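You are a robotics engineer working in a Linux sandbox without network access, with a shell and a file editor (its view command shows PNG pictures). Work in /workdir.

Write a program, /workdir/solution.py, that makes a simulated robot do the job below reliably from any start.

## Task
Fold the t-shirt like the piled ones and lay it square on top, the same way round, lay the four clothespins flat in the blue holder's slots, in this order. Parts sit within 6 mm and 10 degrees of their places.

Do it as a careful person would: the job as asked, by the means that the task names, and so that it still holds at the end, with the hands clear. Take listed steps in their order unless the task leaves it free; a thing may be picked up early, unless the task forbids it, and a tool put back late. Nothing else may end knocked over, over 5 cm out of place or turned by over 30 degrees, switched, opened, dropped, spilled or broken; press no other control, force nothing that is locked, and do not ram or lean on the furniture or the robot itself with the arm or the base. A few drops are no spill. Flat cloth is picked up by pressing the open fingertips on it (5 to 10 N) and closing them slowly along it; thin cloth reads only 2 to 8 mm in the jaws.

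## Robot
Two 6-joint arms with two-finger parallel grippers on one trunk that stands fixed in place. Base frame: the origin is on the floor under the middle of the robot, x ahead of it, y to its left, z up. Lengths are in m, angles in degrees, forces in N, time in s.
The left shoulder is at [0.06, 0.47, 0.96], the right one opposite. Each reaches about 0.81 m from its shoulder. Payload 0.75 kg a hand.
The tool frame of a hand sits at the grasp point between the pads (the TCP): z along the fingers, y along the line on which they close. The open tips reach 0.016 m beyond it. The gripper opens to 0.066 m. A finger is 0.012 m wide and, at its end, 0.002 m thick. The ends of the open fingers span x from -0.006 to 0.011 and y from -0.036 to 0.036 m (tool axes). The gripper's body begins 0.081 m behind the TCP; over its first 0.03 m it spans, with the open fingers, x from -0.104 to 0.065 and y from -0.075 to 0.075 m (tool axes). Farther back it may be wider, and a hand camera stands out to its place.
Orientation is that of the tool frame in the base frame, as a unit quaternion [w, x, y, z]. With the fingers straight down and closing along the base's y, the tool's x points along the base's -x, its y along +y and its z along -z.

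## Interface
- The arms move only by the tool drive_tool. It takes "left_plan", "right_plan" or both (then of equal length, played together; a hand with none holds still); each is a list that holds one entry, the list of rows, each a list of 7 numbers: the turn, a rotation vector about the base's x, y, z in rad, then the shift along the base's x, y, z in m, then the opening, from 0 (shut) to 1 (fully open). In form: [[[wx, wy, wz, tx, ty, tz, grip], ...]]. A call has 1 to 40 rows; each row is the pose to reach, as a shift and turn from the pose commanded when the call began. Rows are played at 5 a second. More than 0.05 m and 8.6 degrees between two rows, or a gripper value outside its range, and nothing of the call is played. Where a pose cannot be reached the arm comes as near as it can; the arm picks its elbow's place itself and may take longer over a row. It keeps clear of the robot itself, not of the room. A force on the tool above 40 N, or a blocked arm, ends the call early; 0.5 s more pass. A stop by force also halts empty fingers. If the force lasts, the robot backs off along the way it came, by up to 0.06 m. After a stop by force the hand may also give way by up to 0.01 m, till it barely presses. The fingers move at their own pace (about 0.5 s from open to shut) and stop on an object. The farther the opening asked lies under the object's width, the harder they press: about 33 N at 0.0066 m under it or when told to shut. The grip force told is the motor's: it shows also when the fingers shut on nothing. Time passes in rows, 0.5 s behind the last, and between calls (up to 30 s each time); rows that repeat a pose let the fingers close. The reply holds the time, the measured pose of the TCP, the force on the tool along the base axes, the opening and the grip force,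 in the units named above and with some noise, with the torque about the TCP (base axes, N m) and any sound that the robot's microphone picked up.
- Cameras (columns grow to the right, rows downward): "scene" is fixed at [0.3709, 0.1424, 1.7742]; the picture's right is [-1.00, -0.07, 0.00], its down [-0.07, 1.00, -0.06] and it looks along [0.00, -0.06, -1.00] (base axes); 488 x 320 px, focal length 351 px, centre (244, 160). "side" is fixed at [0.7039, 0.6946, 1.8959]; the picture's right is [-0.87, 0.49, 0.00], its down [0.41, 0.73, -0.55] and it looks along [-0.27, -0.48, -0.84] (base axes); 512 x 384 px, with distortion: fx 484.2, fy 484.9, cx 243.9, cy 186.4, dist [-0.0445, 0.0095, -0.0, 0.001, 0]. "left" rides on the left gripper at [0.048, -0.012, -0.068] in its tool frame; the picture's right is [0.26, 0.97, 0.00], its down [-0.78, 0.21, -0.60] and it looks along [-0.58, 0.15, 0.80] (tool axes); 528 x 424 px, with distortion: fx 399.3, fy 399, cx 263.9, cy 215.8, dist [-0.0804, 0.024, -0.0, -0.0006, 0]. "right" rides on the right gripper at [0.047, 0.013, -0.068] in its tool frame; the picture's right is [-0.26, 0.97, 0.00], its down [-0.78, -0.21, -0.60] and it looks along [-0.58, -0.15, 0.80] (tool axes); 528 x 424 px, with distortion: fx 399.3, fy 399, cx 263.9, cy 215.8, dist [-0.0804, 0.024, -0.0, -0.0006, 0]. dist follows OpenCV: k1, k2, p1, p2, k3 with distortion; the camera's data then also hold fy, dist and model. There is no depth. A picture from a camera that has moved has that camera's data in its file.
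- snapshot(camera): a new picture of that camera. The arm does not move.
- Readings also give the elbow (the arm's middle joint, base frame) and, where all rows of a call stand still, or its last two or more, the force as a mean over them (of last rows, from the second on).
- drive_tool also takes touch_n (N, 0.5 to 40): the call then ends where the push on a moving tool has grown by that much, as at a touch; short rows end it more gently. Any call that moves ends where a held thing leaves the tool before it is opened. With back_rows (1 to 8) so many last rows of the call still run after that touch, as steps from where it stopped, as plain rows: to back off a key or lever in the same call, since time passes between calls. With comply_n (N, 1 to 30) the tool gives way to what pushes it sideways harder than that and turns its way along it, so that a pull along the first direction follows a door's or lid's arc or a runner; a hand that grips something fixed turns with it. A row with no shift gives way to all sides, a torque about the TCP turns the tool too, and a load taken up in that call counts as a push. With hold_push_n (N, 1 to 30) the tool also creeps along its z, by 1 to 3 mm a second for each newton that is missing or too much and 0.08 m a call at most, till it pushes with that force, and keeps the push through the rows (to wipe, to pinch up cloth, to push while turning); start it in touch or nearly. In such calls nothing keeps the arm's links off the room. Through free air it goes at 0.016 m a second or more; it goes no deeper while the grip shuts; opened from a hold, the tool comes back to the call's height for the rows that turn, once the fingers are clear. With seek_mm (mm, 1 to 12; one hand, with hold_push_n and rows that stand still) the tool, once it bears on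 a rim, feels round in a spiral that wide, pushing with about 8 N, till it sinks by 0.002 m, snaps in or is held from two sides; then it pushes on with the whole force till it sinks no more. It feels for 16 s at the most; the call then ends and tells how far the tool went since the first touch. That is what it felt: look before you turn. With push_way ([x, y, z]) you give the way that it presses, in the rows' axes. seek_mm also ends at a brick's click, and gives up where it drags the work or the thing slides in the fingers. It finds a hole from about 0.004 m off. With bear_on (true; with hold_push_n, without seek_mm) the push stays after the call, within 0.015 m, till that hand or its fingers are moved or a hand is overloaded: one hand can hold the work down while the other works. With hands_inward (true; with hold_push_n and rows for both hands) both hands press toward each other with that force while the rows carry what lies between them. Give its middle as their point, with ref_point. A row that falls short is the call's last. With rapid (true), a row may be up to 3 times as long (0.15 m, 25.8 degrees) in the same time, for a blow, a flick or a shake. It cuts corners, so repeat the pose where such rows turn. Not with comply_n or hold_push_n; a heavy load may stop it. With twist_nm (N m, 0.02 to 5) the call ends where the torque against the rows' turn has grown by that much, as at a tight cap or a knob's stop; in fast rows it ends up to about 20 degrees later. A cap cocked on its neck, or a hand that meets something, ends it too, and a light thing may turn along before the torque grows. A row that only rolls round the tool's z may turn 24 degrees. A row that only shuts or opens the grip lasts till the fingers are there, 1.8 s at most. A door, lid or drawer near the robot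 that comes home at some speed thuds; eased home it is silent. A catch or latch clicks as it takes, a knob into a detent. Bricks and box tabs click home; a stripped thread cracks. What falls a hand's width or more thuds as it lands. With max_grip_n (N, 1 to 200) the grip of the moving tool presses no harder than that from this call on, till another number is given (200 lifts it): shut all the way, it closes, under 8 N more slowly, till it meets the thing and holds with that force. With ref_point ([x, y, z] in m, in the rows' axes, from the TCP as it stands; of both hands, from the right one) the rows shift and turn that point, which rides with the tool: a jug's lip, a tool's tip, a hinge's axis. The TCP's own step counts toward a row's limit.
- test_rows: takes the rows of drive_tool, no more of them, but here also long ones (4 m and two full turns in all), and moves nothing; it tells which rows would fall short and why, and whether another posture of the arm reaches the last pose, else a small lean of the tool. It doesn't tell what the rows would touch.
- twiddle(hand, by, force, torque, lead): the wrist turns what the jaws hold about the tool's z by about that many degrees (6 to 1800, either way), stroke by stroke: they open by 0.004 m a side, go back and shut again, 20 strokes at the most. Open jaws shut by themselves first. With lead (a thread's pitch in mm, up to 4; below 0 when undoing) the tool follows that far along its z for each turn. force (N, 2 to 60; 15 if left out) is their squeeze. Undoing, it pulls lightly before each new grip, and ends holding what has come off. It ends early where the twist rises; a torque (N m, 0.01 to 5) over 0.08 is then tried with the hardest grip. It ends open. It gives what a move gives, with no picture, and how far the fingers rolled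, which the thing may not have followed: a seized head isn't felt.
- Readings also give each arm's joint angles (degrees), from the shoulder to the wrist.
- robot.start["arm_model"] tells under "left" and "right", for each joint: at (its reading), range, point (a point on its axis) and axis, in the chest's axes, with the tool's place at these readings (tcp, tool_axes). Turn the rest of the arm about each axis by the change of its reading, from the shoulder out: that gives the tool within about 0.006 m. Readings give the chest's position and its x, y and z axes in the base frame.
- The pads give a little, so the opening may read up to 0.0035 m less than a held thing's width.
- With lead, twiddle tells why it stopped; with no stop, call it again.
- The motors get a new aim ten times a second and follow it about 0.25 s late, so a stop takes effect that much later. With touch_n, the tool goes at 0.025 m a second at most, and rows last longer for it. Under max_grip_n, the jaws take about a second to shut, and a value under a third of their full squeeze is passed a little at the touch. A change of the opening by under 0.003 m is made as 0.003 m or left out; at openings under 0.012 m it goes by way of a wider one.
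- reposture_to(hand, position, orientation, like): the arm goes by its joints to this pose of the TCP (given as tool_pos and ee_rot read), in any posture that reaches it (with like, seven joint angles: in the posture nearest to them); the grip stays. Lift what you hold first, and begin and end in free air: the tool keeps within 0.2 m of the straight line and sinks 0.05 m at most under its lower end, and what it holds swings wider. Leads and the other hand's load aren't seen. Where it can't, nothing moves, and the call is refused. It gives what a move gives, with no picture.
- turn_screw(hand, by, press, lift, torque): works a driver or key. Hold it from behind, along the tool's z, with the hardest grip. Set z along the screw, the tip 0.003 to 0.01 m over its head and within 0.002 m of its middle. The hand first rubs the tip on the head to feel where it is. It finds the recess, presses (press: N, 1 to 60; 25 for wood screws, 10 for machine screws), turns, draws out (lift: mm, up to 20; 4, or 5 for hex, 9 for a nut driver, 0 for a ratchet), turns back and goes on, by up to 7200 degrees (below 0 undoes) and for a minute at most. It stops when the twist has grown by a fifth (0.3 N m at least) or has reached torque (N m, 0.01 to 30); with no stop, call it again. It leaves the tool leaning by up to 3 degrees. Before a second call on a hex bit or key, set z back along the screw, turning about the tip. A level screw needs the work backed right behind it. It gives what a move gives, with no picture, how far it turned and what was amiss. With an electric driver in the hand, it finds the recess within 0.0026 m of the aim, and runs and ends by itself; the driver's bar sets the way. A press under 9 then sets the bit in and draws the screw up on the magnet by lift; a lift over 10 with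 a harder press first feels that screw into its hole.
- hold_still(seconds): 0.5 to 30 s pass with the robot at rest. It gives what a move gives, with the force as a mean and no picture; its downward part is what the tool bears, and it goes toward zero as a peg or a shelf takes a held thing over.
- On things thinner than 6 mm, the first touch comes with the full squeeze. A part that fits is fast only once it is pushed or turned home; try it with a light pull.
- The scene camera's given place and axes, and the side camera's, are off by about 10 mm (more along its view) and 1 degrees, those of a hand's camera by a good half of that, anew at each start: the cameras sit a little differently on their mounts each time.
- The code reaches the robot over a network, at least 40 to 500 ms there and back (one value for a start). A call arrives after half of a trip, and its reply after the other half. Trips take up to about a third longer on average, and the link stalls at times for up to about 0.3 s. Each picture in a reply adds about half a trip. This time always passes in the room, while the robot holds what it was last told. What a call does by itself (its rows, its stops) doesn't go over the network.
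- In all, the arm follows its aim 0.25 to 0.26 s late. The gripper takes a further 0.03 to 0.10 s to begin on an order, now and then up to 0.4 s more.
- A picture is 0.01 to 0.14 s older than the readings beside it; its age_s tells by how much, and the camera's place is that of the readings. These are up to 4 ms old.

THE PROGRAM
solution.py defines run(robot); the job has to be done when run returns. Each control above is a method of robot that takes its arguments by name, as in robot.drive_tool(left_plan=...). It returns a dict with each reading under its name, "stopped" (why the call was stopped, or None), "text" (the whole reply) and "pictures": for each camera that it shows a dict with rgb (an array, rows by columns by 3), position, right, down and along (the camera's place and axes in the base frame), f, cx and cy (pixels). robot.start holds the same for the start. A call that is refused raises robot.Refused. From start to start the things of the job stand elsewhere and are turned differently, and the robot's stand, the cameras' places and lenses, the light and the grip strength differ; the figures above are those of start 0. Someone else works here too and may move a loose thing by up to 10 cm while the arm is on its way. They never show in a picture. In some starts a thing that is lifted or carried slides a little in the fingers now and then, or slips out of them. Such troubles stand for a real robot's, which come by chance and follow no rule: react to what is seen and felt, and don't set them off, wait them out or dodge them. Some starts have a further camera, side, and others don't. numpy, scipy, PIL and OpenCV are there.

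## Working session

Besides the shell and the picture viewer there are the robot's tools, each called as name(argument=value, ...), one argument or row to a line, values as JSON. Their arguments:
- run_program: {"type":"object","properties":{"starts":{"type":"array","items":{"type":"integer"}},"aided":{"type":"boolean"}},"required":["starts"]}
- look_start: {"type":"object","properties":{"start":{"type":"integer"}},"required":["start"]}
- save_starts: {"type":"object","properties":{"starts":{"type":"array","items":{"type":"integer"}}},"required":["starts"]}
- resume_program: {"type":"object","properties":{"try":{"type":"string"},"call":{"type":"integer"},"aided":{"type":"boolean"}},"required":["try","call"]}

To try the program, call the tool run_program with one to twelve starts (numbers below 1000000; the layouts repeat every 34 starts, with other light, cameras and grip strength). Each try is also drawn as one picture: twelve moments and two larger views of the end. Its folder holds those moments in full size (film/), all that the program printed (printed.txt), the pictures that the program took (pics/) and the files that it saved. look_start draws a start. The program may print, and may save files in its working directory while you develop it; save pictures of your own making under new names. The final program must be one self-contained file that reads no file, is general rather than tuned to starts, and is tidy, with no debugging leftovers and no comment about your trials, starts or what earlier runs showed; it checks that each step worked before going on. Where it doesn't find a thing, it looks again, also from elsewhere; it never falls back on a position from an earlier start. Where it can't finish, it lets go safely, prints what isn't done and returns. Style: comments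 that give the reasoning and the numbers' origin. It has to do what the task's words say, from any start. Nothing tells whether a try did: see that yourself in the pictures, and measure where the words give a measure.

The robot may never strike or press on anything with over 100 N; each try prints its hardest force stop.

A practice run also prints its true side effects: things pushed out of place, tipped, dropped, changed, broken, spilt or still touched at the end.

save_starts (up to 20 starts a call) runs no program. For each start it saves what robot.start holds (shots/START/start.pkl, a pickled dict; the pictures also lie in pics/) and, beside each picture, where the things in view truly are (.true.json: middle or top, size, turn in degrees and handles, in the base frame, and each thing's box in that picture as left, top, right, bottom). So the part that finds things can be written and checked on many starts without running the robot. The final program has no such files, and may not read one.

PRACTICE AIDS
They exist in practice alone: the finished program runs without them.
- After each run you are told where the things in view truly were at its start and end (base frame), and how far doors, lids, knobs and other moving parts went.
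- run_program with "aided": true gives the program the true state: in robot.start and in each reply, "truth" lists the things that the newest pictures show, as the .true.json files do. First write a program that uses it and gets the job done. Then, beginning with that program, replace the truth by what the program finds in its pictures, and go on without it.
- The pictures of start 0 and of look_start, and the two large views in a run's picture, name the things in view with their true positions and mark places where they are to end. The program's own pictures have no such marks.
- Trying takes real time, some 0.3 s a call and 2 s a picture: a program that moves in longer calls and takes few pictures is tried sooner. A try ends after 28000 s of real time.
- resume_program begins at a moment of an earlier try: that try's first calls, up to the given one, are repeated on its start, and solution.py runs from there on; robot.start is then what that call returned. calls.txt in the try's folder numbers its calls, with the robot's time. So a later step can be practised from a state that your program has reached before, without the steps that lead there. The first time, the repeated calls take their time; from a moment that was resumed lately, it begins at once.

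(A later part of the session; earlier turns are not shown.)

```bash
cd /workdir; cat dev/f1_geom.py dev/f2_cam.py dev/f3_arm.py
```

```text
from collections import namedtuple
from functools import cached_property

import cv2
import numpy as np
from scipy.optimize import least_squares
from scipy.spatial.transform import Rotation

# ---------------------------------------------------------------- geometry
# Metres throughout. Headings and leans are in degrees, joint angles in radians.

TABLE = 0.74                                  # height of the table top
UP = np.array([0.0, 0.0, 1.0])
DOWN = np.diag([-1.0, 1.0, -1.0])             # tool axes, fingers down and closing along y
TIP = np.array([0.003, 0.0, 0.016])           # middle of the fingers' ends, tool frame
FULL_GAP = 0.066


class Unfinished(Exception):
    """A step that could not be done."""


def unit(heading):
    """Level unit vector with this heading."""
    return np.array([np.cos(np.radians(heading)), np.sin(np.radians(heading)), 0.0])


def heading_of(v):
    return float(np.degrees(np.arctan2(v[1], v[0])))


def wrap(angle, period=360.0):
    return (angle + period / 2) % period - period / 2


def turn(rotvec):
    return Rotation.from_rotvec(rotvec).as_matrix()


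def rotvec(R):
    return Rotation.from_matrix(R).as_rotvec()


def about_y(a):
    return np.array([[np.cos(a), 0, np.sin(a)], [0, 1, 0], [-np.sin(a), 0, np.cos(a)]])


def about_z(a):
    return np.array([[np.cos(a), -np.sin(a), 0], [np.sin(a), np.cos(a), 0], [0, 0, 1]])


def tipped(lean, toward):
    """The turn that swings downward fingers by `lean` toward a heading."""
    return turn(unit(toward - 90) * np.radians(lean))


def tool_axes(yaw, lean=0.0, toward=None):
    """Fingers down, the camera facing `yaw`, the jaws closing across it; then leaned."""
    return tipped(lean, yaw if toward is None else toward) @ about_z(np.radians(yaw)) @ DOWN


def blend(R0, R1, share):
    return turn(rotvec(R1 @ R0.T) * share) @ R0


class Frame:
    """A place on the table: u runs along its heading, v to the left of that."""

    def __init__(self, x, y, yaw):
        self.origin, self.yaw = np.array([x, y, TABLE]), yaw
        self.u, self.v = unit(yaw), unit(yaw + 90)

    def __call__(self, u, v, height=0.0):
        return self.origin + u * self.u + v * self.v + height * UP

    def local(self, points):
        return (np.asarray(points) - self.origin) @ np.stack([self.u, self.v], 1)

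    def grid(self, half, step, height=0.0):
        """A level square of points round the origin: rows along u, columns along v."""
        line = np.arange(-round(half / step), round(half / step) + 1) * step
        return self(line[:, None, None], line[:, None], height)

    def shifted(self, u, v, yaw=0.0):
        return frame_at(self(u, v), self.yaw + yaw)


def frame_at(point, yaw):
    return Frame(point[0], point[1], yaw)


def between(a, b, share):
    return frame_at(a.origin + (b.origin - a.origin) * share, a.yaw + wrap(b.yaw - a.yaw) * share)


def apart(a, b):
    """Distance of two points as seen from above."""
    return float(np.hypot(a[0] - b[0], a[1] - b[1]))


def nearest(frames, point, within):
    frame = min(frames, key=lambda frame: apart(frame.origin, point), default=None)
    return frame if frame and apart(frame.origin, point) < within else None


def signed_distance(points, polygon):
    """Distance of 2-D points from an anticlockwise polygon, negative inside."""
    side = np.roll(polygon, -1, 0) - polygon
    to = points[:, None] - polygon
    off = to - np.clip((to * side).sum(-1) / (side * side).sum(-1), 0, 1)[..., None] * side
    size = np.linalg.norm(off, axis=-1)
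    each, k = np.arange(len(points)), size.argmin(1)
    return size[each, k] * np.sign(side[k, 1] * off[each, k, 0] - side[k, 0] * off[each, k, 1])


def box(length, width):
    """An anticlockwise rectangle about the origin."""
    return np.array([[1, -1], [1, 1], [-1, 1], [-1, -1]]) * [length / 2, width / 2]


def hull(points):
    """The anticlockwise convex polygon round points, as seen from above."""
    return cv2.convexHull(np.array(points, np.float32)[:, :2].copy())[:, 0].astype(float)


def mirrored(half):
    """An anticlockwise polygon from its left half, given from back to front."""
    return np.array([(u, -v) for u, v in half] + [(u, v) for u, v in half[::-1] if v])


def robust_fit(misses, doubt, scales):
    """Least squares whose misses count less beyond each scale in turn; `doubt` holds the unknowns near 0."""
    x, doubt = np.zeros(len(doubt)), np.asarray(doubt)
    for scale in scales:
        for _ in range(4):
            miss = misses(x)
            slope = np.stack([misses(x + step) - miss for step in np.eye(len(x)) * 1e-5], 1) / 1e-5
            weight = 1 / (1 + (miss / scale) ** 2) / scale ** 2
            x = x - np.linalg.solve(slope.T @ (slope * weight[:, None]) + np.diag(doubt ** -2.0),
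                                    slope.T @ (weight * miss) + x / doubt ** 2)
    return x
# ---------------------------------------------------------------- pictures

class Picture:
    """An image with its lens and the camera's place and axes (right, down, along)."""

    def __init__(self, data):
        self.rgb = data["rgb"]
        self.K = np.array([[data["f"], 0, data["cx"]], [0, data.get("fy", data["f"]), data["cy"]], [0, 0, 1]])
        self.dist = np.array(data.get("dist", np.zeros(5)), float)
        self.place = np.array(data["position"], float)
        self.axes = Rotation.from_matrix(np.stack([data["right"], data["down"], data["along"]], 1)).as_matrix()
        self.hidden = np.zeros(self.rgb.shape[:2], bool)       # what the fingers cover

    def rays(self, pixels):
        """Rays through pixels, in the camera's own axes."""
        if not len(pixels):
            return np.zeros((0, 3))
        flat = cv2.undistortPoints(np.asarray(pixels, float).reshape(-1, 1, 2), self.K, self.dist).reshape(-1, 2)
        return np.c_[flat, np.ones(len(flat))]

    def pixels(self, points):
        seen = (np.asarray(points) - self.place) @ self.axes
        depth = np.maximum(seen[..., 2], 1e-3)
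        x, y = seen[..., 0] / depth, seen[..., 1] / depth
        k1, k2, p1, p2, k3 = self.dist
        r2 = np.minimum(x * x + y * y, 1.5)            # the polynomial folds back far outside the frame
        gain = 1 + k1 * r2 + k2 * r2 ** 2 + k3 * r2 ** 3
        x, y = (x * gain + 2 * p1 * x * y + p2 * (r2 + 2 * x * x),
                y * gain + 2 * p2 * x * y + p1 * (r2 + 2 * y * y))
        return np.clip(np.stack([x, y], -1) * self.K.diagonal()[:2] + self.K[:2, 2], -1e4, 1e4)

    def on_plane(self, pixels, z):
        return meet_plane(self.place, self.rays(pixels) @ self.axes.T, z)

    def sample(self, image, points):
        """What an image of this picture's size shows at a grid of points; 0 outside it."""
        at = self.pixels(points).astype(np.float32)
        return cv2.remap(image.astype(np.float32), at[..., 0], at[..., 1], cv2.INTER_LINEAR)

    def without(self, frame, polygon, height):
        """This picture, with an upright prism in it counted as hidden."""
        corners = self.pixels(np.array([frame(u, v, h) for u, v in polygon for h in (0, height)]))
        mask = cv2.fillConvexPoly(np.zeros(self.hidden.shape, np.uint8), cv2.convexHull(corners.astype(np.int32)), 1)
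        self.hidden = self.hidden | grown(mask, 9)
        return self

    @cached_property
    def kinds(self):
        """Masks of cloth, holder, wood and bare table.

        Ratios of colours keep their values in shadow. In redness, cloth gives over 0.15, the table
        under 0.03 and a pin 0.06 to 0.1 more than the table round it. Only the holder is more blue
        than red; where it glares, it is still 0.15 bluer than the table.
        """
        r, g, b = cv2.split(cv2.GaussianBlur(self.rgb.astype(np.float32), (0, 0), 0.8))
        redness, blueness = (r - g) / (r + g + 30), (b - r) / (b + r + 30)
        cloth, table = (redness > 0.125) & (r > 50), (redness < 0.07) & (g > 50) & (blueness < 0.05)
        usual_red, usual_blue = (np.median(tint[table]) if table.any() else 0.0 for tint in (redness, blueness))
        holder = (blueness > 0.05) | ((blueness > usual_blue + 0.15) & (b > 90))
        table &= ~holder
        around = cv2.morphologyEx(cv2.blur(redness, (5, 5)), cv2.MORPH_OPEN, np.ones((71, 71)))    # wider than a pin
        wood = (redness > np.clip(around, usual_red - 0.04, usual_red) + 0.042) & (r > 25)
        wood &= ~grown(opened(redness > 0.17, 9), 9)           # cloth, with its blurred edge
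        kinds = {"cloth": cloth, "holder": holder, "wood": wood, "table": table}
        return {kind: opened(mask, 3) & ~self.hidden for kind, mask in kinds.items()}

    def rim(self, kind):
        """Pixels along the line where a kind of thing meets bare table."""
        by_table = grown(self.kinds["table"], 7)
        by_table[:2], by_table[-2:], by_table[:, :2], by_table[:, -2:] = 0, 0, 0, 0
        found = [np.zeros((0, 2))]
        for contour in contours(self.kinds[kind], 150):
            along = np.roll(contour, -3, 0) - np.roll(contour, 3, 0)
            along = along / np.maximum(np.linalg.norm(along, axis=1), 1e-6)[:, None]
            # A contour runs through a thing's last pixels, about half a pixel inside its edge.
            edge = contour + 0.4 * np.c_[-along[:, 1], along[:, 0]]
            found.append(edge[by_table[contour[:, 1], contour[:, 0]]])
        return np.concatenate(found)

    def cloth_edge(self, near, inward, height):
        """The point on a line through `near` where bare table gives way to cloth, or None if that does not show."""
        line, u = frame_at(near, inward), np.arange(-0.035, 0.035, 0.0005)
        points = line(u[:, None, None], np.linspace(-0.006, 0.006, 7)[:, None], height)
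        cloth, table = (self.sample(self.kinds[kind], points).mean(1) > 0.5 for kind in ("cloth", "table"))
        first = cloth.argmax()
        if cloth[first] and table[max(first - 24, 0):first].any():     # up to 12 mm of deep shadow may lie between
            return line(u[first], 0)


def meet_plane(place, rays, z):
    return place + rays * ((z - place[2]) / np.minimum(rays[:, 2], -1e-3))[:, None]


def grown(mask, size):
    return cv2.dilate(mask.astype(np.uint8), np.ones((size, size), np.uint8)) > 0


def opened(mask, size):
    return cv2.morphologyEx(mask.astype(np.uint8), cv2.MORPH_OPEN, np.ones((size, size), np.uint8)) > 0


def contours(mask, least_area):
    found = cv2.findContours(mask.astype(np.uint8), cv2.RETR_EXTERNAL, cv2.CHAIN_APPROX_NONE)[0]
    return [contour[:, 0] for contour in found if cv2.contourArea(contour) > least_area]


def thinned(points, most):
    return points[np.linspace(0, len(points) - 1, min(most, len(points))).astype(int)]


# The last 30 mm of a finger as the hand camera sees it (tool frame, y counted from the pad).
FINGER = np.array([[0.0134, 0.0144, -0.014], [0.008, -0.0002, 0.016],
                   [-0.0021, -0.0003, 0.016], [-0.0125, 0.0023, -0.014]])


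def finger_mask(picture, mount, gap):
    """The pixels that the fingers cover: their edges run on straight to the picture's border."""
    mask = np.zeros(picture.rgb.shape[:2], np.uint8)
    for side in (-1, 1):
        seen = ((FINGER + [0, gap / 2, 0]) * [1, side, 1] - mount[0]) @ mount[1]
        corners = picture.pixels(picture.place + seen @ picture.axes.T)
        corners[[0, 3]] += 12 * (corners[[0, 3]] - corners[[1, 2]])
        cv2.fillPoly(mask, [corners.astype(np.int32)], 1)
    return grown(mask, 9)


def fit_mount(picture, place, axes, gap):
    """The hand camera's true place and axes in the tool frame, from the dark fingers' outline.

    Also gives how many outline pixels lie within 1.5 px of the fitted fingers.
    """
    value = cv2.GaussianBlur(picture.rgb.max(2).astype(np.float32), (0, 0), 0.8)
    high, low = cv2.dilate(value, np.ones((9, 9))), cv2.erode(value, np.ones((9, 9)))
    dark = (value < 75) | ((high - low > 70) & (value < (high + low) / 2) & (low < 60))
    rim = np.concatenate(contours(opened(dark, 3), 3000) + [np.zeros((0, 2), int)])
    rim = rim[(high[rim[:, 1], rim[:, 0]] > 110) & (rim.min(1) > 3) & (rim[:, 0] < value.shape[1] - 4)]
    if len(rim) < 100:
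        return place, axes, 0
    seen, focal = picture.rays(rim)[:, :2], picture.K[0, 0]

    def view(x, points):
        p = (points - place - x[:3]) @ turn(x[3:]) @ axes
        return p[:, :2] / p[:, 2:]

    def misses(x, seen):
        both = np.array([signed_distance(seen, view(x, (FINGER + [0, gap / 2, 0]) * [1, s, 1])[::-s])
                         for s in (-1, 1)])
        return both[abs(both).argmin(0), np.arange(len(seen))] * focal

    x = np.zeros(6)
    for gate, scale in ((60, 10), (25, 5), (10, 2), (4, 1)):
        tips = view(x, np.array([[0, -gap / 2, TIP[2]], [0, gap / 2, TIP[2]]]))
        near = np.linalg.norm(seen[:, None] - tips, axis=-1).min(1) * focal < 85
        used = seen[near & (abs(misses(x, seen)) < gate)]
        # Two fingertips fix the camera's place far better than its turn, which is held back.
        x = least_squares(lambda x: np.r_[misses(x, used), x[:3] / 0.005, x[3:] / 0.003], x,
                          loss="soft_l1", f_scale=scale, x_scale=0.005).x
    return place + x[:3], turn(x[3:]) @ axes, int((abs(misses(x, used)) < 1.5).sum())

# ---------------------------------------------------------------- arms

# Both arms, from robot.start["arm_model"]: the shoulder turns and pitches, the elbow
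# pitches, the wrist rolls, pitches and rolls. The rolls of the left arm are mirrored.
SHOULDER = {"left": np.array([0.06, 0.47, 0.96]), "right": np.array([0.06, -0.47, 0.96])}
MIRROR = {"left": -1.0, "right": 1.0}
UPPER_ARM, FOREARM, HAND = np.array([0.06, 0.0, 0.3]), 0.3, 0.2
SHOULDER_STOP = np.radians(70)


def forward(side, q):
    """Fingertip and tool axes at six joint angles."""
    m = MIRROR[side]
    upper = about_z(m * q[0]) @ about_y(q[1])
    fore = upper @ about_y(q[2])
    R = fore @ about_z(m * q[3]) @ about_y(q[4]) @ about_z(m * q[5])
    return SHOULDER[side] + upper @ UPPER_ARM + fore[:, 2] * FOREARM + R @ (TIP + HAND * UP), R


def inverse(side, tip, R, near):
    """Joint angles for a pose, with the elbow up and the wrist's two rolls close to those of `near`."""
    m = MIRROR[side]
    wrist = tip - R @ (TIP + HAND * UP) - SHOULDER[side]
    swing, out = np.arctan2(wrist[1], wrist[0]), np.hypot(wrist[0], wrist[1])
    a, b, crook = np.linalg.norm(UPPER_ARM), FOREARM, np.arctan2(UPPER_ARM[0], UPPER_ARM[2])
    bend = np.arccos(np.clip((wrist @ wrist - a * a - b * b) / (2 * a * b), -1, 1))
    pitch = np.arctan2(out, wrist[2]) - np.arctan2(b * np.sin(bend), a + b * np.cos(bend)) - crook
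    W = (about_z(swing) @ about_y(pitch + bend + crook) @ about_z(m * near[3])).T @ R
    # With the wrist straight to within a few degrees the pose says nothing of the forearm's roll: it stays.
    x, y = W[:2, 2]
    roll = np.arctan2(2 * x * y, x * x - y * y + max(0.06 ** 2 - x * x - y * y, 0)) / 2
    W = about_z(roll).T @ W
    nod = np.arctan2(W[0, 2], W[2, 2])
    W = about_y(nod).T @ W
    last = near[5] + wrap(m * np.arctan2(W[1, 0], W[0, 0]) - near[5], 2 * np.pi)
    return np.array([m * swing, pitch, bend + crook, near[3] + m * roll, nod, last])


# Friction makes each joint stop short of its command by about this much, in the way it last moved.
DEAD_BAND = np.radians([0.35, 0.58, 0.42, 0.22, 0.22, 0.35])
ROW_STEP, ROW_TURN = 0.036, 6.5        # leaves room under drive_tool's 0.05 m and 8.6 degrees for the above


class Arm:
    """One arm, moved in true fingertip poses: its joints' errors and friction are allowed for."""

    def __init__(self, robot, side, reading):
        self.robot, self.side = robot, side
        self.reading = reading         # the newest readings, shared by both arms
        self.grip = float(np.clip(self.gap / FULL_GAP, 0, 1))
        self.offsets = np.zeros(6)     # true minus read joint angles
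        self.shift = np.zeros(3)       # true minus told place of the shoulder
        self.slack = np.zeros(6)       # how far each joint's command is ahead of the joint
        self.mount = None              # the hand camera's place and axes in the tool frame, once calibrated

    @property
    def gap(self):
        return self.reading[self.side + "_finger_gap"]

    @property
    def force(self):
        return np.array(self.reading[self.side + "_contact_force"])

    def read_pose(self):
        w, x, y, z = self.reading[self.side + "_ee_rot"]
        R = Rotation.from_quat([x, y, z, w]).as_matrix()
        return np.array(self.reading[self.side + "_tool_pos"]) + R @ TIP, R

    @property
    def joints(self):
        told = np.radians(self.reading[self.side + "_joint angles"])[[0, 1, 3, 4, 5, 6]]
        return inverse(self.side, *self.read_pose(), told)      # finer than the told angles

    def pose_at(self, q):
        """The true pose at read joint angles."""
        tip, R = forward(self.side, q + self.offsets)
        return tip + self.shift, R

    def joints_at(self, tip, R, near):
        return inverse(self.side, tip - self.shift, R, near + self.offsets) - self.offsets

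    @property
    def tip(self):
        return self.pose_at(self.joints)[0]

    @property
    def axes(self):
        return self.pose_at(self.joints)[1]

    def away(self, point):
        """The heading from the shoulder to a point."""
        return heading_of(point - SHOULDER[self.side])

    def distance(self, point):
        return apart(point, SHOULDER[self.side])

    def easy_yaw(self, point, yaw):
        """Of `yaw` and its opposite, the one that keeps the last joint far from its stops."""
        return self.away(point) + wrap(yaw - self.away(point), 180)

    def spare(self, tip, R):
        """How much farther out the wrist could go. Low down, the shoulder's stop sets the limit."""
        wrist = tip - R @ (TIP + HAND * UP) - SHOULDER[self.side] - self.shift
        out, height = np.hypot(wrist[0], wrist[1]), wrist[2]
        elbow = about_y(SHOULDER_STOP + self.offsets[1]) @ UPPER_ARM
        if height < 0.09:
            return elbow[0] + np.sqrt(max(FOREARM ** 2 - (height - elbow[2]) ** 2, 0)) - out - 0.004
        return np.linalg.norm(UPPER_ARM) + FOREARM - 0.008 - np.hypot(out, height)

    def first_reachable(self, poses, margin=0.015):
        """The first of some poses with this much reach to spare, else the one with the most."""
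        return max(poses, key=lambda pose: min(self.spare(*pose), margin))

    def reaching(self, tip, R):
        """This pose, its fingers swung as little as it takes toward the slant that reaches farthest."""
        farthest = tipped(64, self.away(tip)) @ -UP
        axis = np.cross(R[:, 2], farthest)
        swing = axis / max(np.linalg.norm(axis), 1e-9) * np.arctan2(np.linalg.norm(axis), R[:, 2] @ farthest)
        return self.first_reachable([(tip, turn(swing * share) @ R) for share in np.linspace(0, 1, 65)], 0.012)

    def rows_for(self, poses, grips):
        """drive_tool's rows for true poses; the joint commands and slack that they end on; where each joint last turned."""
        q, slack, rows = self.joints, self.slack, []
        tip0, R0 = forward(self.side, q + slack)
        last, last_R, turned_at = tip0 - R0 @ TIP, R0, q
        for pose, opening in zip(poses, grips):
            goal = self.joints_at(*pose, q)
            ahead = np.where(abs(goal - q) > np.radians(0.04), np.sign(goal - q) * DEAD_BAND, slack)
            turned_at = np.where(ahead * slack <= 0, q, turned_at)
            q, slack = goal, ahead
            tip, R = forward(self.side, q + slack)
            # Where friction or a joint's stop asks for more than one row may do, later rows catch up.
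            step, swing = tip - R @ TIP - last, rotvec(R @ last_R.T)
            last = last + step * min(1, 0.048 / max(np.linalg.norm(step), 1e-9))
            last_R = turn(swing * min(1, np.radians(8.3) / max(np.linalg.norm(swing), 1e-9))) @ last_R
            rows.append([*rotvec(last_R @ R0.T), *(last - tip0 + R0 @ TIP), opening])
        return rows, (q + slack, slack, turned_at)

    def note_slack(self, command, slack, turned_at):
        """A joint that has clearly moved on trails by its whole dead band; any other by what is left over."""
        moving = (self.joints - turned_at) * np.sign(slack) > np.radians(0.3)
        self.slack = np.where(moving, slack, np.clip(command - self.joints, -DEAD_BAND, DEAD_BAND))

    def send(self, rows, **options):
        return play({self: rows}, **options)

    def move(self, way, grip=None, pace=1.0, **options):
        return move({self: way}, grip, pace, **options)

    def set_gap(self, gap, **options):
        """Open or shut the jaws where they are. A call may end early as cloth shifts in them, so it is repeated."""
        for _ in range(3):
            if self.send([[0] * 6 + [min(gap / FULL_GAP, 1)]] * 2, **options):
                break

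    def lower(self, tip, R, heights):
        """Down to these heights over a pose, a call each: every step takes out the last one's error
        without a joint having to turn back."""
        for height in heights:
            self.move([(tip + UP * height, R)])

    def travel(self, tip, R, grip=None):
        """Through free air by the joints, which keeps the wrist's rolls off their stops, and not lower than need be."""
        start, goal = self.joints, self.joints_at(tip, R, np.zeros(6))
        way, floor = [], min(self.tip[2], tip[2])
        for share in np.linspace(0, 1, int(np.degrees(abs(goal - start)).max() / 12) + 2)[1:]:
            point, axes = self.pose_at(start + (goal - start) * share)
            way.append((np.r_[point[:2], max(point[2], floor)], axes))
        return self.move(way, grip)

    def rise(self, height):
        """Straight up to at least this height over the table."""
        tip = np.r_[self.tip[:2], TABLE + height]
        if tip[2] > self.tip[2] + 0.005:
            self.move([self.reaching(tip, self.axes)])

    def park(self):
        """Out of the other arm's way and of the cameras' view."""
        self.rise(0.14)
        self.travel(SHOULDER[self.side] + [0.26, -0.02 * MIRROR[self.side], 0.06], tool_axes(0), 1.0)

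    def look(self):
        """A new picture from the hand camera, placed where the camera truly is."""
        self.reading.update(self.robot.snapshot(camera=self.side))
        picture = Picture(self.reading["pictures"][self.side])
        tip, R = self.read_pose()
        picture.side, picture.joints, picture.gap = self.side, self.joints, self.gap
        picture.given_mount = R.T @ (picture.place - tip) + TIP, R.T @ picture.axes
        if self.mount:
            picture.place, picture.axes = self.camera_at(picture.joints)
            picture.hidden = finger_mask(picture, self.mount, self.gap)
        return picture

    def camera_at(self, q):
        tip, R = self.pose_at(q)
        return tip + R @ (self.mount[0] - TIP), R @ self.mount[1]

    def view(self, spot, distance, yaw, lean=-15, grip=1.0):
        """A picture that shows a spot from this distance, in the part that the open fingers leave free.

        The spot lies 25 degrees off the fingers' way, so a lean of -25 looks straight down.
        """
        camera = self.mount[0] - TIP if self.mount else np.array([0.045, 0.012 * MIRROR[self.side], -0.084])
        sight = camera + ([0.006, 0, 0] - camera) * distance / 0.093       # between the fingertips, just short of them
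        choice = [tipped(more, self.away(spot)) @ tool_axes(yaw, lean) for more in range(0, 61, 2)]
        self.travel(*self.first_reachable([(spot - R @ sight, R) for R in choice], 0.02), grip)
        return self.look()


def play(plans, **options):
    """Play each arm's rows of turn, shift and opening together. True if they ran to their end."""
    lead = next(iter(plans))
    lead.reading.update(lead.robot.drive_tool(
        **{arm.side + "_plan": [np.array(rows, float).tolist()] for arm, rows in plans.items()}, **options))
    for arm, rows in plans.items():
        arm.grip = float(rows[-1][6])
        if lead.reading["stopped"]:
            arm.slack = np.zeros(6)    # a stop sets the command to where the tool got
    return not lead.reading["stopped"]


def move(ways, grip=None, pace=1.0, **options):
    """Take arms through poses (tip, axes) in step and in straight lines; the opening goes evenly to `grip`."""
    poses = {arm: [(arm.tip, arm.axes)] for arm in ways}
    for goals in zip(*ways.values()):
        legs = [(arm, *poses[arm][-1], *goal) for arm, goal in zip(ways, goals)]
        n = 1
        for _, tip0, R0, tip, R in legs:
            swing = np.linalg.norm(rotvec(R @ R0.T))
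            rows = max((np.linalg.norm(tip - tip0) + TIP[2] * swing) / ROW_STEP, np.degrees(swing) / ROW_TURN)
            n = max(n, int(rows / pace) + 1)
        for arm, tip0, R0, tip, R in legs:
            poses[arm] += [(tip0 + (tip - tip0) * k / n, blend(R0, R, k / n)) for k in range(1, n + 1)]
    count = len(next(iter(poses.values())))
    grips = {arm: np.linspace(arm.grip, arm.grip if grip is None else grip, count) for arm in ways}
    for first in range(1, count, 40):
        plans = {arm: arm.rows_for(poses[arm][first:first + 40], grips[arm][first:]) for arm in ways}
        if not play({arm: rows for arm, (rows, _) in plans.items()}, **options):
            return False
        for arm, (_, end) in plans.items():
            arm.note_slack(*end)
    return True
```

```bash
cd /workdir; cat dev/f4_calib.py dev/f5_find.py dev/f6_survey.py dev/f8_pins.py
```

```text
# ---------------------------------------------------------------- the flat shirt, and calibration on it

# Half the outline of the flat shirt as (u from the hem, v from its middle line), measured in the
# hand camera's pictures: hem corner, armpit, the cuff's two ends, shoulder, collar, nape.
SHIRT = mirrored([(0.0, 0.166), (0.265, 0.166), (0.250, 0.204), (0.342, 0.261), (0.3995, 0.163),
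                  (0.438, 0.067), (0.449, 0.054), (0.436, 0.026), (0.434, 0.0)])
RIM = 0.003                            # height of the flat shirt's rim

# What is expected of each unknown: six joint offsets, the hand camera's turn about the fingertips,
# and the fingertip's error at HOME. The readings are good to a few millimetres there, whatever the offsets.
ARM_DOUBT = np.r_[np.radians([0.8, 0.6, 0.7, 2.5, 2.5, 2.5, 0.4, 0.4, 0.05]), 0.0025, 0.0015, 0.0025]
HOME = inverse("right", np.array([0.48, -0.42, 0.78]), DOWN, np.zeros(6))


def calibrate(arms, pictures, shirt):
    """Fit the arms' errors, and the shirt's place, to hand pictures of the flat shirt.

    The offsets, a few degrees at the wrist, hardly change during a job, so one fit serves all of it.
    Returns the shirt's frame and each picture's median miss.
    """
    mounts = {arm: max((fit_mount(p, *p.given_mount, p.gap) for p in pictures if p.side == arm.side),
                       key=lambda fitted: fitted[2]) for arm in arms}
    by_side = {arm.side: arm for arm in arms}
    for p in pictures:
        p.hidden = finger_mask(p, mounts[by_side[p.side]], p.gap)
    rims = [p.rays(thinned(p.rim("cloth"), 80)) for p in pictures]

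    def misses(x):
        """Sets the arms' errors. For each picture, how far its rim then lies off the outline, as an angle."""
        for arm, own in zip(arms, x[3:].reshape(len(arms), -1)):
            arm.offsets, tilt = own[:6], turn(own[6:9])
            arm.shift = own[9:] + forward(arm.side, HOME)[0] - forward(arm.side, HOME + arm.offsets)[0]
            arm.mount = TIP + tilt @ (mounts[arm][0] - TIP), tilt @ mounts[arm][1]
        frame, found = shirt.shifted(x[0], x[1], np.degrees(x[2])), []
        for p, rays in zip(pictures, rims):
            place, axes = by_side[p.side].camera_at(p.joints)
            points = meet_plane(place, rays @ axes.T, TABLE + RIM)
            found.append(signed_distance(frame.local(points), SHIRT) / np.linalg.norm(points - place, axis=1))
        return found

    doubt = np.concatenate([[0.05, 0.05, 0.1]] + [ARM_DOUBT] * len(arms))
    x = robust_fit(lambda x: np.concatenate(misses(x)), doubt, (0.1, 0.05, 0.025, 0.012, 0.008))
    return shirt.shifted(x[0], x[1], np.degrees(x[2])), [np.median(abs(miss)) for miss in misses(x) if len(miss)]
# ---------------------------------------------------------------- finding things

# Lengths and widths, measured in the hand camera's pictures. A pin's and a slot's u runs along
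# them, the holder's across its slots, and the pile's toward the collars.
PIN, PIN_TOP = box(0.084, 0.016), 0.016
HOLDER, HOLDER_TOP = box(0.132, 0.106), 0.013
SLOT_PITCH, SLOT_FLOOR = 0.032, 0.006       # a slot leaves a pin 3 mm of play on every side
PILE = mirrored([(-0.112, 0.0), (-0.109, 0.06), (-0.102, 0.082), (-0.09, 0.088), (0.0, 0.0915), (0.088, 0.09),
                 (0.099, 0.065), (0.109, 0.048), (0.098, 0.02), (0.096, 0.0)])
PILE_TOP, PILE_RIM = 0.042, 0.03       # its height, and that of the upper shirt's rounded edge
WORKSPACE, WORKSPACE_HALF = Frame(0.5, 0.1, 0), 0.65       # a square that holds all the table within reach


def match_shape(inside, outside, area, step, polygon, band, yaws):
    """How well a shape fits at each cell of a map round the frame `area`, and at each yaw.

    The score is the mean of `inside` within the shape plus that of `outside` in a band round it.
    Returns a function that gives the best frame and its score, and then strikes that place out.
    """
    plain = Frame(0, 0, 0)
    cells = plain.grid(np.linalg.norm(polygon, axis=1).max() + band + step, step)
    scores = []
    for yaw in yaws:
        off = signed_distance(Frame(0, 0, yaw).local(cells.reshape(-1, 3)), polygon).reshape(len(cells), -1)
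        parts = (inside, off <= 0), (outside, (off > band / 3) & (off <= band))
        scores.append(sum(cv2.filter2D(image, -1, (part / part.sum()).astype(np.float32),
                                       borderType=cv2.BORDER_CONSTANT) for image, part in parts))
    best, which = np.max(scores, 0), np.argmax(scores, 0)
    places = area.grid(len(best) // 2 * step, step)

    def next_best():
        cell = np.unravel_index(best.argmax(), best.shape)
        frame, score = frame_at(places[cell], area.yaw + yaws[which[cell]]), float(best[cell])
        best[(abs(frame.local(places)) < abs(polygon).max(0) * 1.5).all(-1)] = -1
        return frame, score

    return next_best


def evidence(pictures, kind, points):
    """A map that is 1 where the pictures show a kind of thing, -1 on bare table and 0 where neither is seen."""
    maps = [p.sample(p.kinds[kind] * 1.0 - (p.kinds["table"] & ~p.kinds[kind]), points) for p in pictures]
    return np.sum(maps, 0) / np.maximum(np.sum(np.abs(maps), 0), 1)


def fit_outline(pictures, kind, frame, polygon, heights, gate=0.025, reach=1.0, stretch=(0.0, 0.0)):
    """Move a frame till an upright prism in it has the outline that the pictures show within `reach` of it.

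    `stretch` is the share by which the prism's length and width may differ. The frame that is returned
    has the fitted `outline`, and as `support` the length of it that is seen to fit to 4 mm.
    """
    rim = np.concatenate([[p.on_plane(p.rim(kind), TABLE + h) for h in heights] for p in pictures], 1)
    rim = rim[:, np.linalg.norm(frame.local(rim[0]), axis=1) < reach]

    def moved(x):
        fitted = frame.shifted(x[0], x[1], np.degrees(x[2]))
        fitted.outline = polygon * (1 + x[3:])
        return fitted

    def misses(fitted, rim):
        return np.min([signed_distance(fitted.local(level), fitted.outline) for level in rim], 0)

    rim = rim[:, abs(misses(moved(np.zeros(5)), rim)) < gate]
    used = rim[:, thinned(np.arange(rim.shape[1]), 250)]
    doubt = np.r_[gate, gate, 0.15, np.maximum(stretch, 1e-4)]
    fitted = moved(robust_fit(lambda x: misses(moved(x), used), doubt, (gate * 0.6, gate * 0.25, 0.003)))
    fitting = rim[0, abs(misses(fitted, rim)) < 0.004]
    fitted.support = len(np.unique((fitting // 0.005), axis=0)) * 0.004    # a line runs about 4 mm through a 5 mm cell
    return fitted


def locate(pictures, kind, polygon, height, yaws, least, step=0.006, ignored=None):
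    """The frame where a shape fits the pictures best, or None if its score is under `least`.

    A shape in full view scores 2. `ignored` is the frame of a flat shirt that is left out of the search.
    """
    points = WORKSPACE.grid(WORKSPACE_HALF, step, height)
    seen = evidence(pictures, kind, points)
    if ignored:
        seen[signed_distance(ignored.local(points.reshape(-1, 3)), SHIRT).reshape(seen.shape) < 0.02] = -1
    frame, score = match_shape(seen, -seen, WORKSPACE, step, polygon, 5 * step, yaws)()
    return frame if score > least else None


def find_shirt(pictures):
    """The flat shirt's frame, at the middle of its hem and pointing to its collar, or None."""
    middle = np.array([0.22, 0.0])
    if frame := locate(pictures, "cloth", SHIRT - middle, RIM, range(-45, 46, 5), 0.8, 0.008):
        return fit_outline(pictures, "cloth", frame, SHIRT - middle, [RIM]).shifted(*-middle)


def find_pile(pictures, shirt):
    """The pile's rough frame, which may be the wrong way round, or None."""
    return locate(pictures, "cloth", PILE, PILE_RIM, range(-90, 90, 5), 1.45, ignored=shirt)


def find_holder(pictures):
    """The holder's frame, or None."""
    if frame := locate(pictures, "holder", HOLDER, 0.008, range(-90, 90, 6), 1.1, 0.004):
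        return fit_outline(pictures, "holder", frame, HOLDER, [0.001, HOLDER_TOP])


def slots_of(holder):
    return [holder.shifted(SLOT_PITCH * k, 0, 90) for k in (-1.5, -0.5, 0.5, 1.5)]


def measure_pin(picture, pin, height):
    """The middle and axis of the wood round a frame, or None unless that has a pin's size."""
    step, length = 0.0005, np.ptp(PIN[:, 0])
    for _ in range(4):
        wood = picture.sample(picture.kinds["wood"], pin.grid(0.065, step, height + PIN_TOP / 2)) > 0.5
        line = np.linspace(-0.065, 0.065, len(wood))
        wood[:, abs(line) > 0.0155] = False
        rows = np.flatnonzero(wood.any(1))
        rows = max(np.split(rows, np.flatnonzero(np.diff(rows) * step > 0.004) + 1), key=len)
        if wood[rows].sum() * step ** 2 < 0.0006:              # half of what a pin covers
            return None
        # Seen at a slant, an end's top or foot stands out beyond its place at half height.
        ends = line[rows[[0, -1]]]
        slant = abs(ends - pin.local(picture.place)[0]) / (picture.place[2] - TABLE - height)
        ends = ends + slant * [PIN_TOP / 2, -PIN_TOP / 2]
        if ends[1] - ends[0] > length + 0.008:                 # a neighbour touches one end: go by the other
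            ends = ends[0] + [0, length] if -ends[0] < ends[1] else ends[1] - [length, 0]
            rows = rows[(line[rows] > ends[0] + 0.004) & (line[rows] < ends[1] - 0.004)]
        low, high = line[wood[rows].argmax(1)], -line[wood[rows, ::-1].argmax(1)]
        # Medians over each half are not misled by the end of a neighbour.
        back, front = (np.median(half) for half in np.array_split((low + high) / 2, 2))
        pin = pin.shifted(ends.mean(), (back + front) / 2, np.degrees(np.arctan2(front - back, length / 2)))
    straight = np.percentile(abs(low + high) / 2, 65) < 0.0025
    whole = abs(line[rows[[0, -1]]]).max() < 0.055 and len(rows) * step > length - 0.012
    return pin if straight and whole and 0.01 < np.median(high - low) < 0.029 else None


def find_pins(picture, near, half, height=0.0):
    """Frames of the pins that show whole within `half` of a point, lying `height` above the table."""
    area, kinds = frame_at(near, 0), picture.kinds
    wood, clear = (picture.sample(mask, area.grid(half, 0.002, height + PIN_TOP / 2))
                   for mask in (kinds["wood"], grown(kinds["table"] | kinds["holder"], 5) & ~kinds["wood"]))
    next_best, pins = match_shape(wood, clear, area, 0.002, PIN, 0.014, range(-90, 90, 6)), []
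    while (match := next_best())[1] > 1.25:
        pin = measure_pin(picture, match[0], height)
        if pin and not nearest(pins, pin.origin, 0.018):
            pins.append(pin)
    return pins
# ---------------------------------------------------------------- the survey

# Views of the flat shirt as (u, v, distance, yaw, lean). They differ widely in the wrist's three
# angles, which is what tells the joints' offsets apart.
SHIRT_VIEWS = {
    "left": [(0.2, 0, 0.42, -15, -10), (0.25, 0.1, 0.3, -60, 0), (0.1, -0.05, 0.3, -90, -20),
             (0.3, -0.17, 0.25, -20, 20), (0.28, 0.1, 0.3, 60, 0), (0.02, 0.12, 0.2, 80, -10)],
    "right": [(0.2, -0.1, 0.45, 45, 10), (0.3, -0.2, 0.3, 40, 25), (0.2, -0.1, 0.45, 80, 10),
              (0.05, -0.12, 0.3, 130, 0), (0.02, -0.16, 0.2, 50, 0)]}

# Views that between them cover the table on the shirt's right, as (u, v, yaw).
TABLE_VIEWS = [(0.02, -0.3, 10), (0.3, -0.45, 20), (0.02, -0.48, 0), (0.2, -0.28, 40), (0.25, -0.55, -10),
               (0.05, -0.4, 90), (0.15, -0.55, 90), (0.2, -0.4, -40), (0.1, -0.12, 60), (-0.08, -0.36, 45)]


def survey_shirt(robot, left, right):
    """Find the flat shirt and calibrate both arms on it. Returns its frame."""
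    right.park()
    left.park()
    pictures = [Picture(robot.snapshot(camera="scene")["pictures"]["scene"])]
    for spot in ([0.45, 0.3], [0.5, 0.0], [0.65, 0.45], None):
        if shirt := find_shirt(pictures):
            break
        if spot is None:
            raise Unfinished("no flat shirt found")
        pictures.append(left.view(np.array([*spot, TABLE]), 0.45, -30, 0))
    pictures = []
    for arm in (right, left):
        pictures += [arm.view(shirt(u, v), *how) for u, v, *how in SHIRT_VIEWS[arm.side]]
        arm.park()
    shirt, misses = calibrate([left, right], pictures, shirt)
    if np.median(misses) > 0.008:      # a good fit leaves about 0.002 rad
        raise Unfinished("the shirt's outline does not fit the pictures")
    return shirt


def scan(right, shirt):
    """Look at the table from one place after another. Yields all pictures so far after each."""
    pictures = []
    for u, v, yaw in TABLE_VIEWS:
        right.rise(0.14)
        pictures.append(right.view(shirt(u, v), 0.4, yaw, -8))
        yield pictures


def pins_in(pictures):
    """All pins that the pictures show, each as the newest picture has it."""
    pins = []
    for picture in pictures[::-1]:
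        if not hasattr(picture, "pins"):
            picture.pins = find_pins(picture, picture.on_plane([[264, 170]], TABLE)[0], 0.32)
        pins += [pin for pin in picture.pins if not nearest(pins, pin.origin, 0.018)]
    return pins


def measure_pile(right, pile):
    """The pile's frame from two views of it. The edges that face away from the camera show best."""
    right.rise(0.14)
    pictures = [right.view(pile(-0.04, 0, PILE_TOP), 0.36, pile.yaw + yaw, -20) for yaw in (0, 75)]
    return fit_outline(pictures, "cloth", pile, PILE, [PILE_RIM], gate=0.04)


def survey_table(right, shirt):
    """The frames of the pile, the holder and the pins."""
    pile = holder = None
    for pictures in scan(right, shirt):
        pile, holder = pile or find_pile(pictures, shirt), find_holder(pictures)
        if pile and holder and len(pins_in(pictures)) >= 4:
            break
    if not pile or not holder:
        raise Unfinished("the pile or the holder was not found")
    return measure_pile(right, pile), holder, pins_in(pictures)
# ---------------------------------------------------------------- pins

PIN_GRIP = 0.008                       # fingertips over a pin's underside: they hold its upper half
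PIN_OPENING = 0.03                     # 7 mm to spare on either side of a pin
OVER_RIBS = HOLDER_TOP + 0.003         # fingertips that open lower than this wedge in the slot


class Pins:
    """The right arm's work on the clothespins."""

    def __init__(self, right, shirt, pile, holder, loose):
        self.right, self.shirt, self.pile, self.holder = right, shirt, pile, holder
        self.loose = loose             # where pins outside the holder were last seen

    def off_holder(self, pin):
        return signed_distance(self.holder.local([pin.origin]), HOLDER)[0]

    def look(self, place, height=0.0):
        """A close picture of a pin or a slot. Both are seen the same way, so that the errors cancel."""
        self.right.rise(0.12)
        return self.right.view(place(0, 0, height), 0.23, self.right.easy_yaw(place.origin, place.yaw))

    def note_loose(self, picture, near):
        """Bring the list of loose pins up to date with a picture."""
        seen = [pin for pin in find_pins(picture, near, 0.14) if self.off_holder(pin) > 0.005]
        self.loose = seen + [pin for pin in self.loose if not nearest(seen, pin.origin, 0.018) and apart(pin.origin, near) > 0.018]

    def search(self, count):
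        """Look over the table till this many loose pins are known."""
        for pictures in scan(self.right, self.shirt):
            self.holder = find_holder(pictures) or self.holder
            self.loose = [pin for pin in pins_in(pictures) if self.off_holder(pin) > 0.005]
            if len(self.loose) >= count:
                return

    def holds(self):
        return 0.007 < self.right.gap < 0.021

    def pick(self, pin, height=0.0):
        """Lift the pin at or near a frame. Returns how it lies in the hand, or None if it was not got."""
        right = self.right
        for _ in range(3):
            picture = self.look(pin, height)
            self.note_loose(picture, pin.origin)
            seen = nearest(find_pins(picture, pin.origin, 0.08, height), pin.origin, 0.025)
            if not seen:
                return None
            shift, pin = apart(seen.origin, pin.origin), seen
            if shift < 0.012:
                break
        yaw = right.easy_yaw(pin.origin, pin.yaw)
        tip, R = right.reaching(pin(0, 0, height + PIN_GRIP), tool_axes(yaw))
        right.move([(tip + UP * 0.05, R)], PIN_OPENING / FULL_GAP)
        right.lower(tip, R, [0.028, 0.014, 0.005, 0.0])
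        right.set_gap(0, max_grip_n=V["grip"])
        ahead = (pin.origin - right.tip) @ unit(yaw)           # sideways, the jaws centre it
        lean = np.degrees(np.arctan2(right.axes[:, 2] @ unit(yaw), -right.axes[2, 2]))
        mark(self, "grip", pin)
        right.rise(0.05)
        mark(self, "lift", pin)
        if not self.holds():
            right.set_gap(PIN_OPENING)
            return None
        self.loose = [other for other in self.loose if apart(other.origin, pin.origin) > 0.018]
        return ahead, lean

    def put(self, grip, place, height):
        """Lay the held pin at a frame, with the fingertips this high. True unless it slipped out on the way."""
        right, (ahead, lean) = self.right, grip
        yaw = right.easy_yaw(place.origin, place.yaw)
        tip, R = right.reaching(place(0, 0, height) - unit(yaw) * ahead, tool_axes(yaw, lean))
        # Carried low, a pin that slips does not bounce far; near the pile it has to go higher.
        clear = signed_distance(self.pile.local(np.linspace(right.tip, tip, 12)), PILE).min()
        level = 0.05 if clear > 0.07 else 0.13
        right.rise(level)
        right.travel(np.r_[tip[:2], TABLE + level], R)
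        right.lower(tip, R, [0.025, 0.015])
        mark(self, "hover", place)
        if not self.holds():
            right.set_gap(PIN_OPENING)
            return False
        right.lower(tip, R, [0.008, 0.003, 0.0])
        mark(self, "down", place)
        right.set_gap(0.026)
        while right.gap < 0.023 and height < 0.03:             # the fingers are caught between the ribs
            height += 0.003
            right.set_gap(0.017)
            right.move([(np.r_[tip[:2], TABLE + height], R)])
            right.set_gap(0.026)
        right.move([(right.tip + UP * up, R) for up in (0.015, 0.05)], pace=0.5)
        return True

    def clear_away(self, areas):
        """Move the pins that lie in some areas to free table near the holder."""
        def clearance(pin, polygons, half=0.042):
            ends = np.array([pin(u, 0)[:2] for u in (-half, 0, half)])
            return min(signed_distance(ends, polygon).min() for polygon in polygons)

        def outline(frame, polygon):
            return hull([frame(u, v) for u, v in polygon])

        # Whatever lies between things that stand on the table is table too.
        things = [(self.shirt, SHIRT), (self.holder, HOLDER), (self.pile, PILE)]
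        table = hull([frame(u, v) for frame, polygon in things + [(pin, PIN) for pin in self.loose] for u, v in polygon])
        for _ in range(8):
            pin = min(self.loose, key=lambda pin: clearance(pin, areas), default=None)
            if not pin or clearance(pin, areas) > 0.0:
                return
            taken = [outline(*thing) for thing in things] + [outline(other, PIN) for other in self.loose if other is not pin]
            spots = [frame_at(point, yaw) for point in self.holder.grid(0.24, 0.012).reshape(-1, 3) for yaw in (0, 90)
                     if point[0] > 0.26 and signed_distance(point[None, :2], table)[0] < 0]
            spots = [spot for spot in spots if clearance(spot, taken, 0.03) > 0.026]       # room for the fingers
            spot = max(spots, key=lambda spot: min(clearance(spot, areas), 0.05) - apart(spot.origin, pin.origin) / 20,
                       default=pin)
            if clearance(spot, areas) < clearance(pin, areas) + 0.01:
                return
            grip = self.pick(pin)
            if grip and self.put(grip, spot, PIN_GRIP + 0.002):
                self.note_loose(self.look(spot), spot.origin)
            if len(self.loose) < 4:
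                self.search(4)

    def check_holder(self):
        """Look at the holder. Returns its empty slots, and the pins that lie on it but not in a slot."""
        for _ in range(4):
            picture = self.look(self.holder.shifted(0, 0, 90), SLOT_FLOOR)
            seen = find_holder([picture])
            if not seen:
                self.search(4)
                continue
            shift, self.holder = apart(seen.origin, self.holder.origin), seen
            if shift < 0.012:
                break
        else:
            raise Unfinished("the holder was not found")
        self.note_loose(picture, self.holder.origin)
        astray = [pin for pin in find_pins(picture, self.holder.origin, 0.11, SLOT_FLOOR) if self.off_holder(pin) < 0.005]
        empty = []
        for slot in slots_of(self.holder):
            # A seated pin has 3 mm of play; the rest of these margins is for the measurement.
            astray = [pin for pin in astray if (abs(slot.local([pin(-0.03, 0), pin(0.03, 0)])) > [0.034, 0.0048]).any()]
            if picture.sample(picture.kinds["wood"], slot(np.linspace(-0.04, 0.04, 40)[:, None, None],
                                                          np.linspace(-0.006, 0.006, 7)[:, None], 0.014)).mean() < 0.1:
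                empty.append(slot)
        return empty, astray

    def fill_holder(self):
        for _ in range(16):
            empty, astray = self.check_holder()
            mark(self, "holder", (self.holder, empty, astray))
            if astray:
                # It goes to the nearest slot that holds no other pin.
                pin = astray[0]
                under = [slot for slot in slots_of(self.holder) if abs(slot.local(pin.origin)[1]) < 0.012]
                slot, grip = nearest(under + empty, pin.origin, 1.0), self.pick(pin, OVER_RIBS - PIN_GRIP)
            elif not empty:
                return
            else:
                if not self.loose:
                    self.search(len(empty))
                if not self.loose:
                    continue
                slot, grip = empty[0], self.pick(min(self.loose, key=self.off_holder))
            if grip:
                self.put(grip, slot or slots_of(self.holder)[0], OVER_RIBS)
        raise Unfinished("not all clothespins lie in the holder's slots")
```

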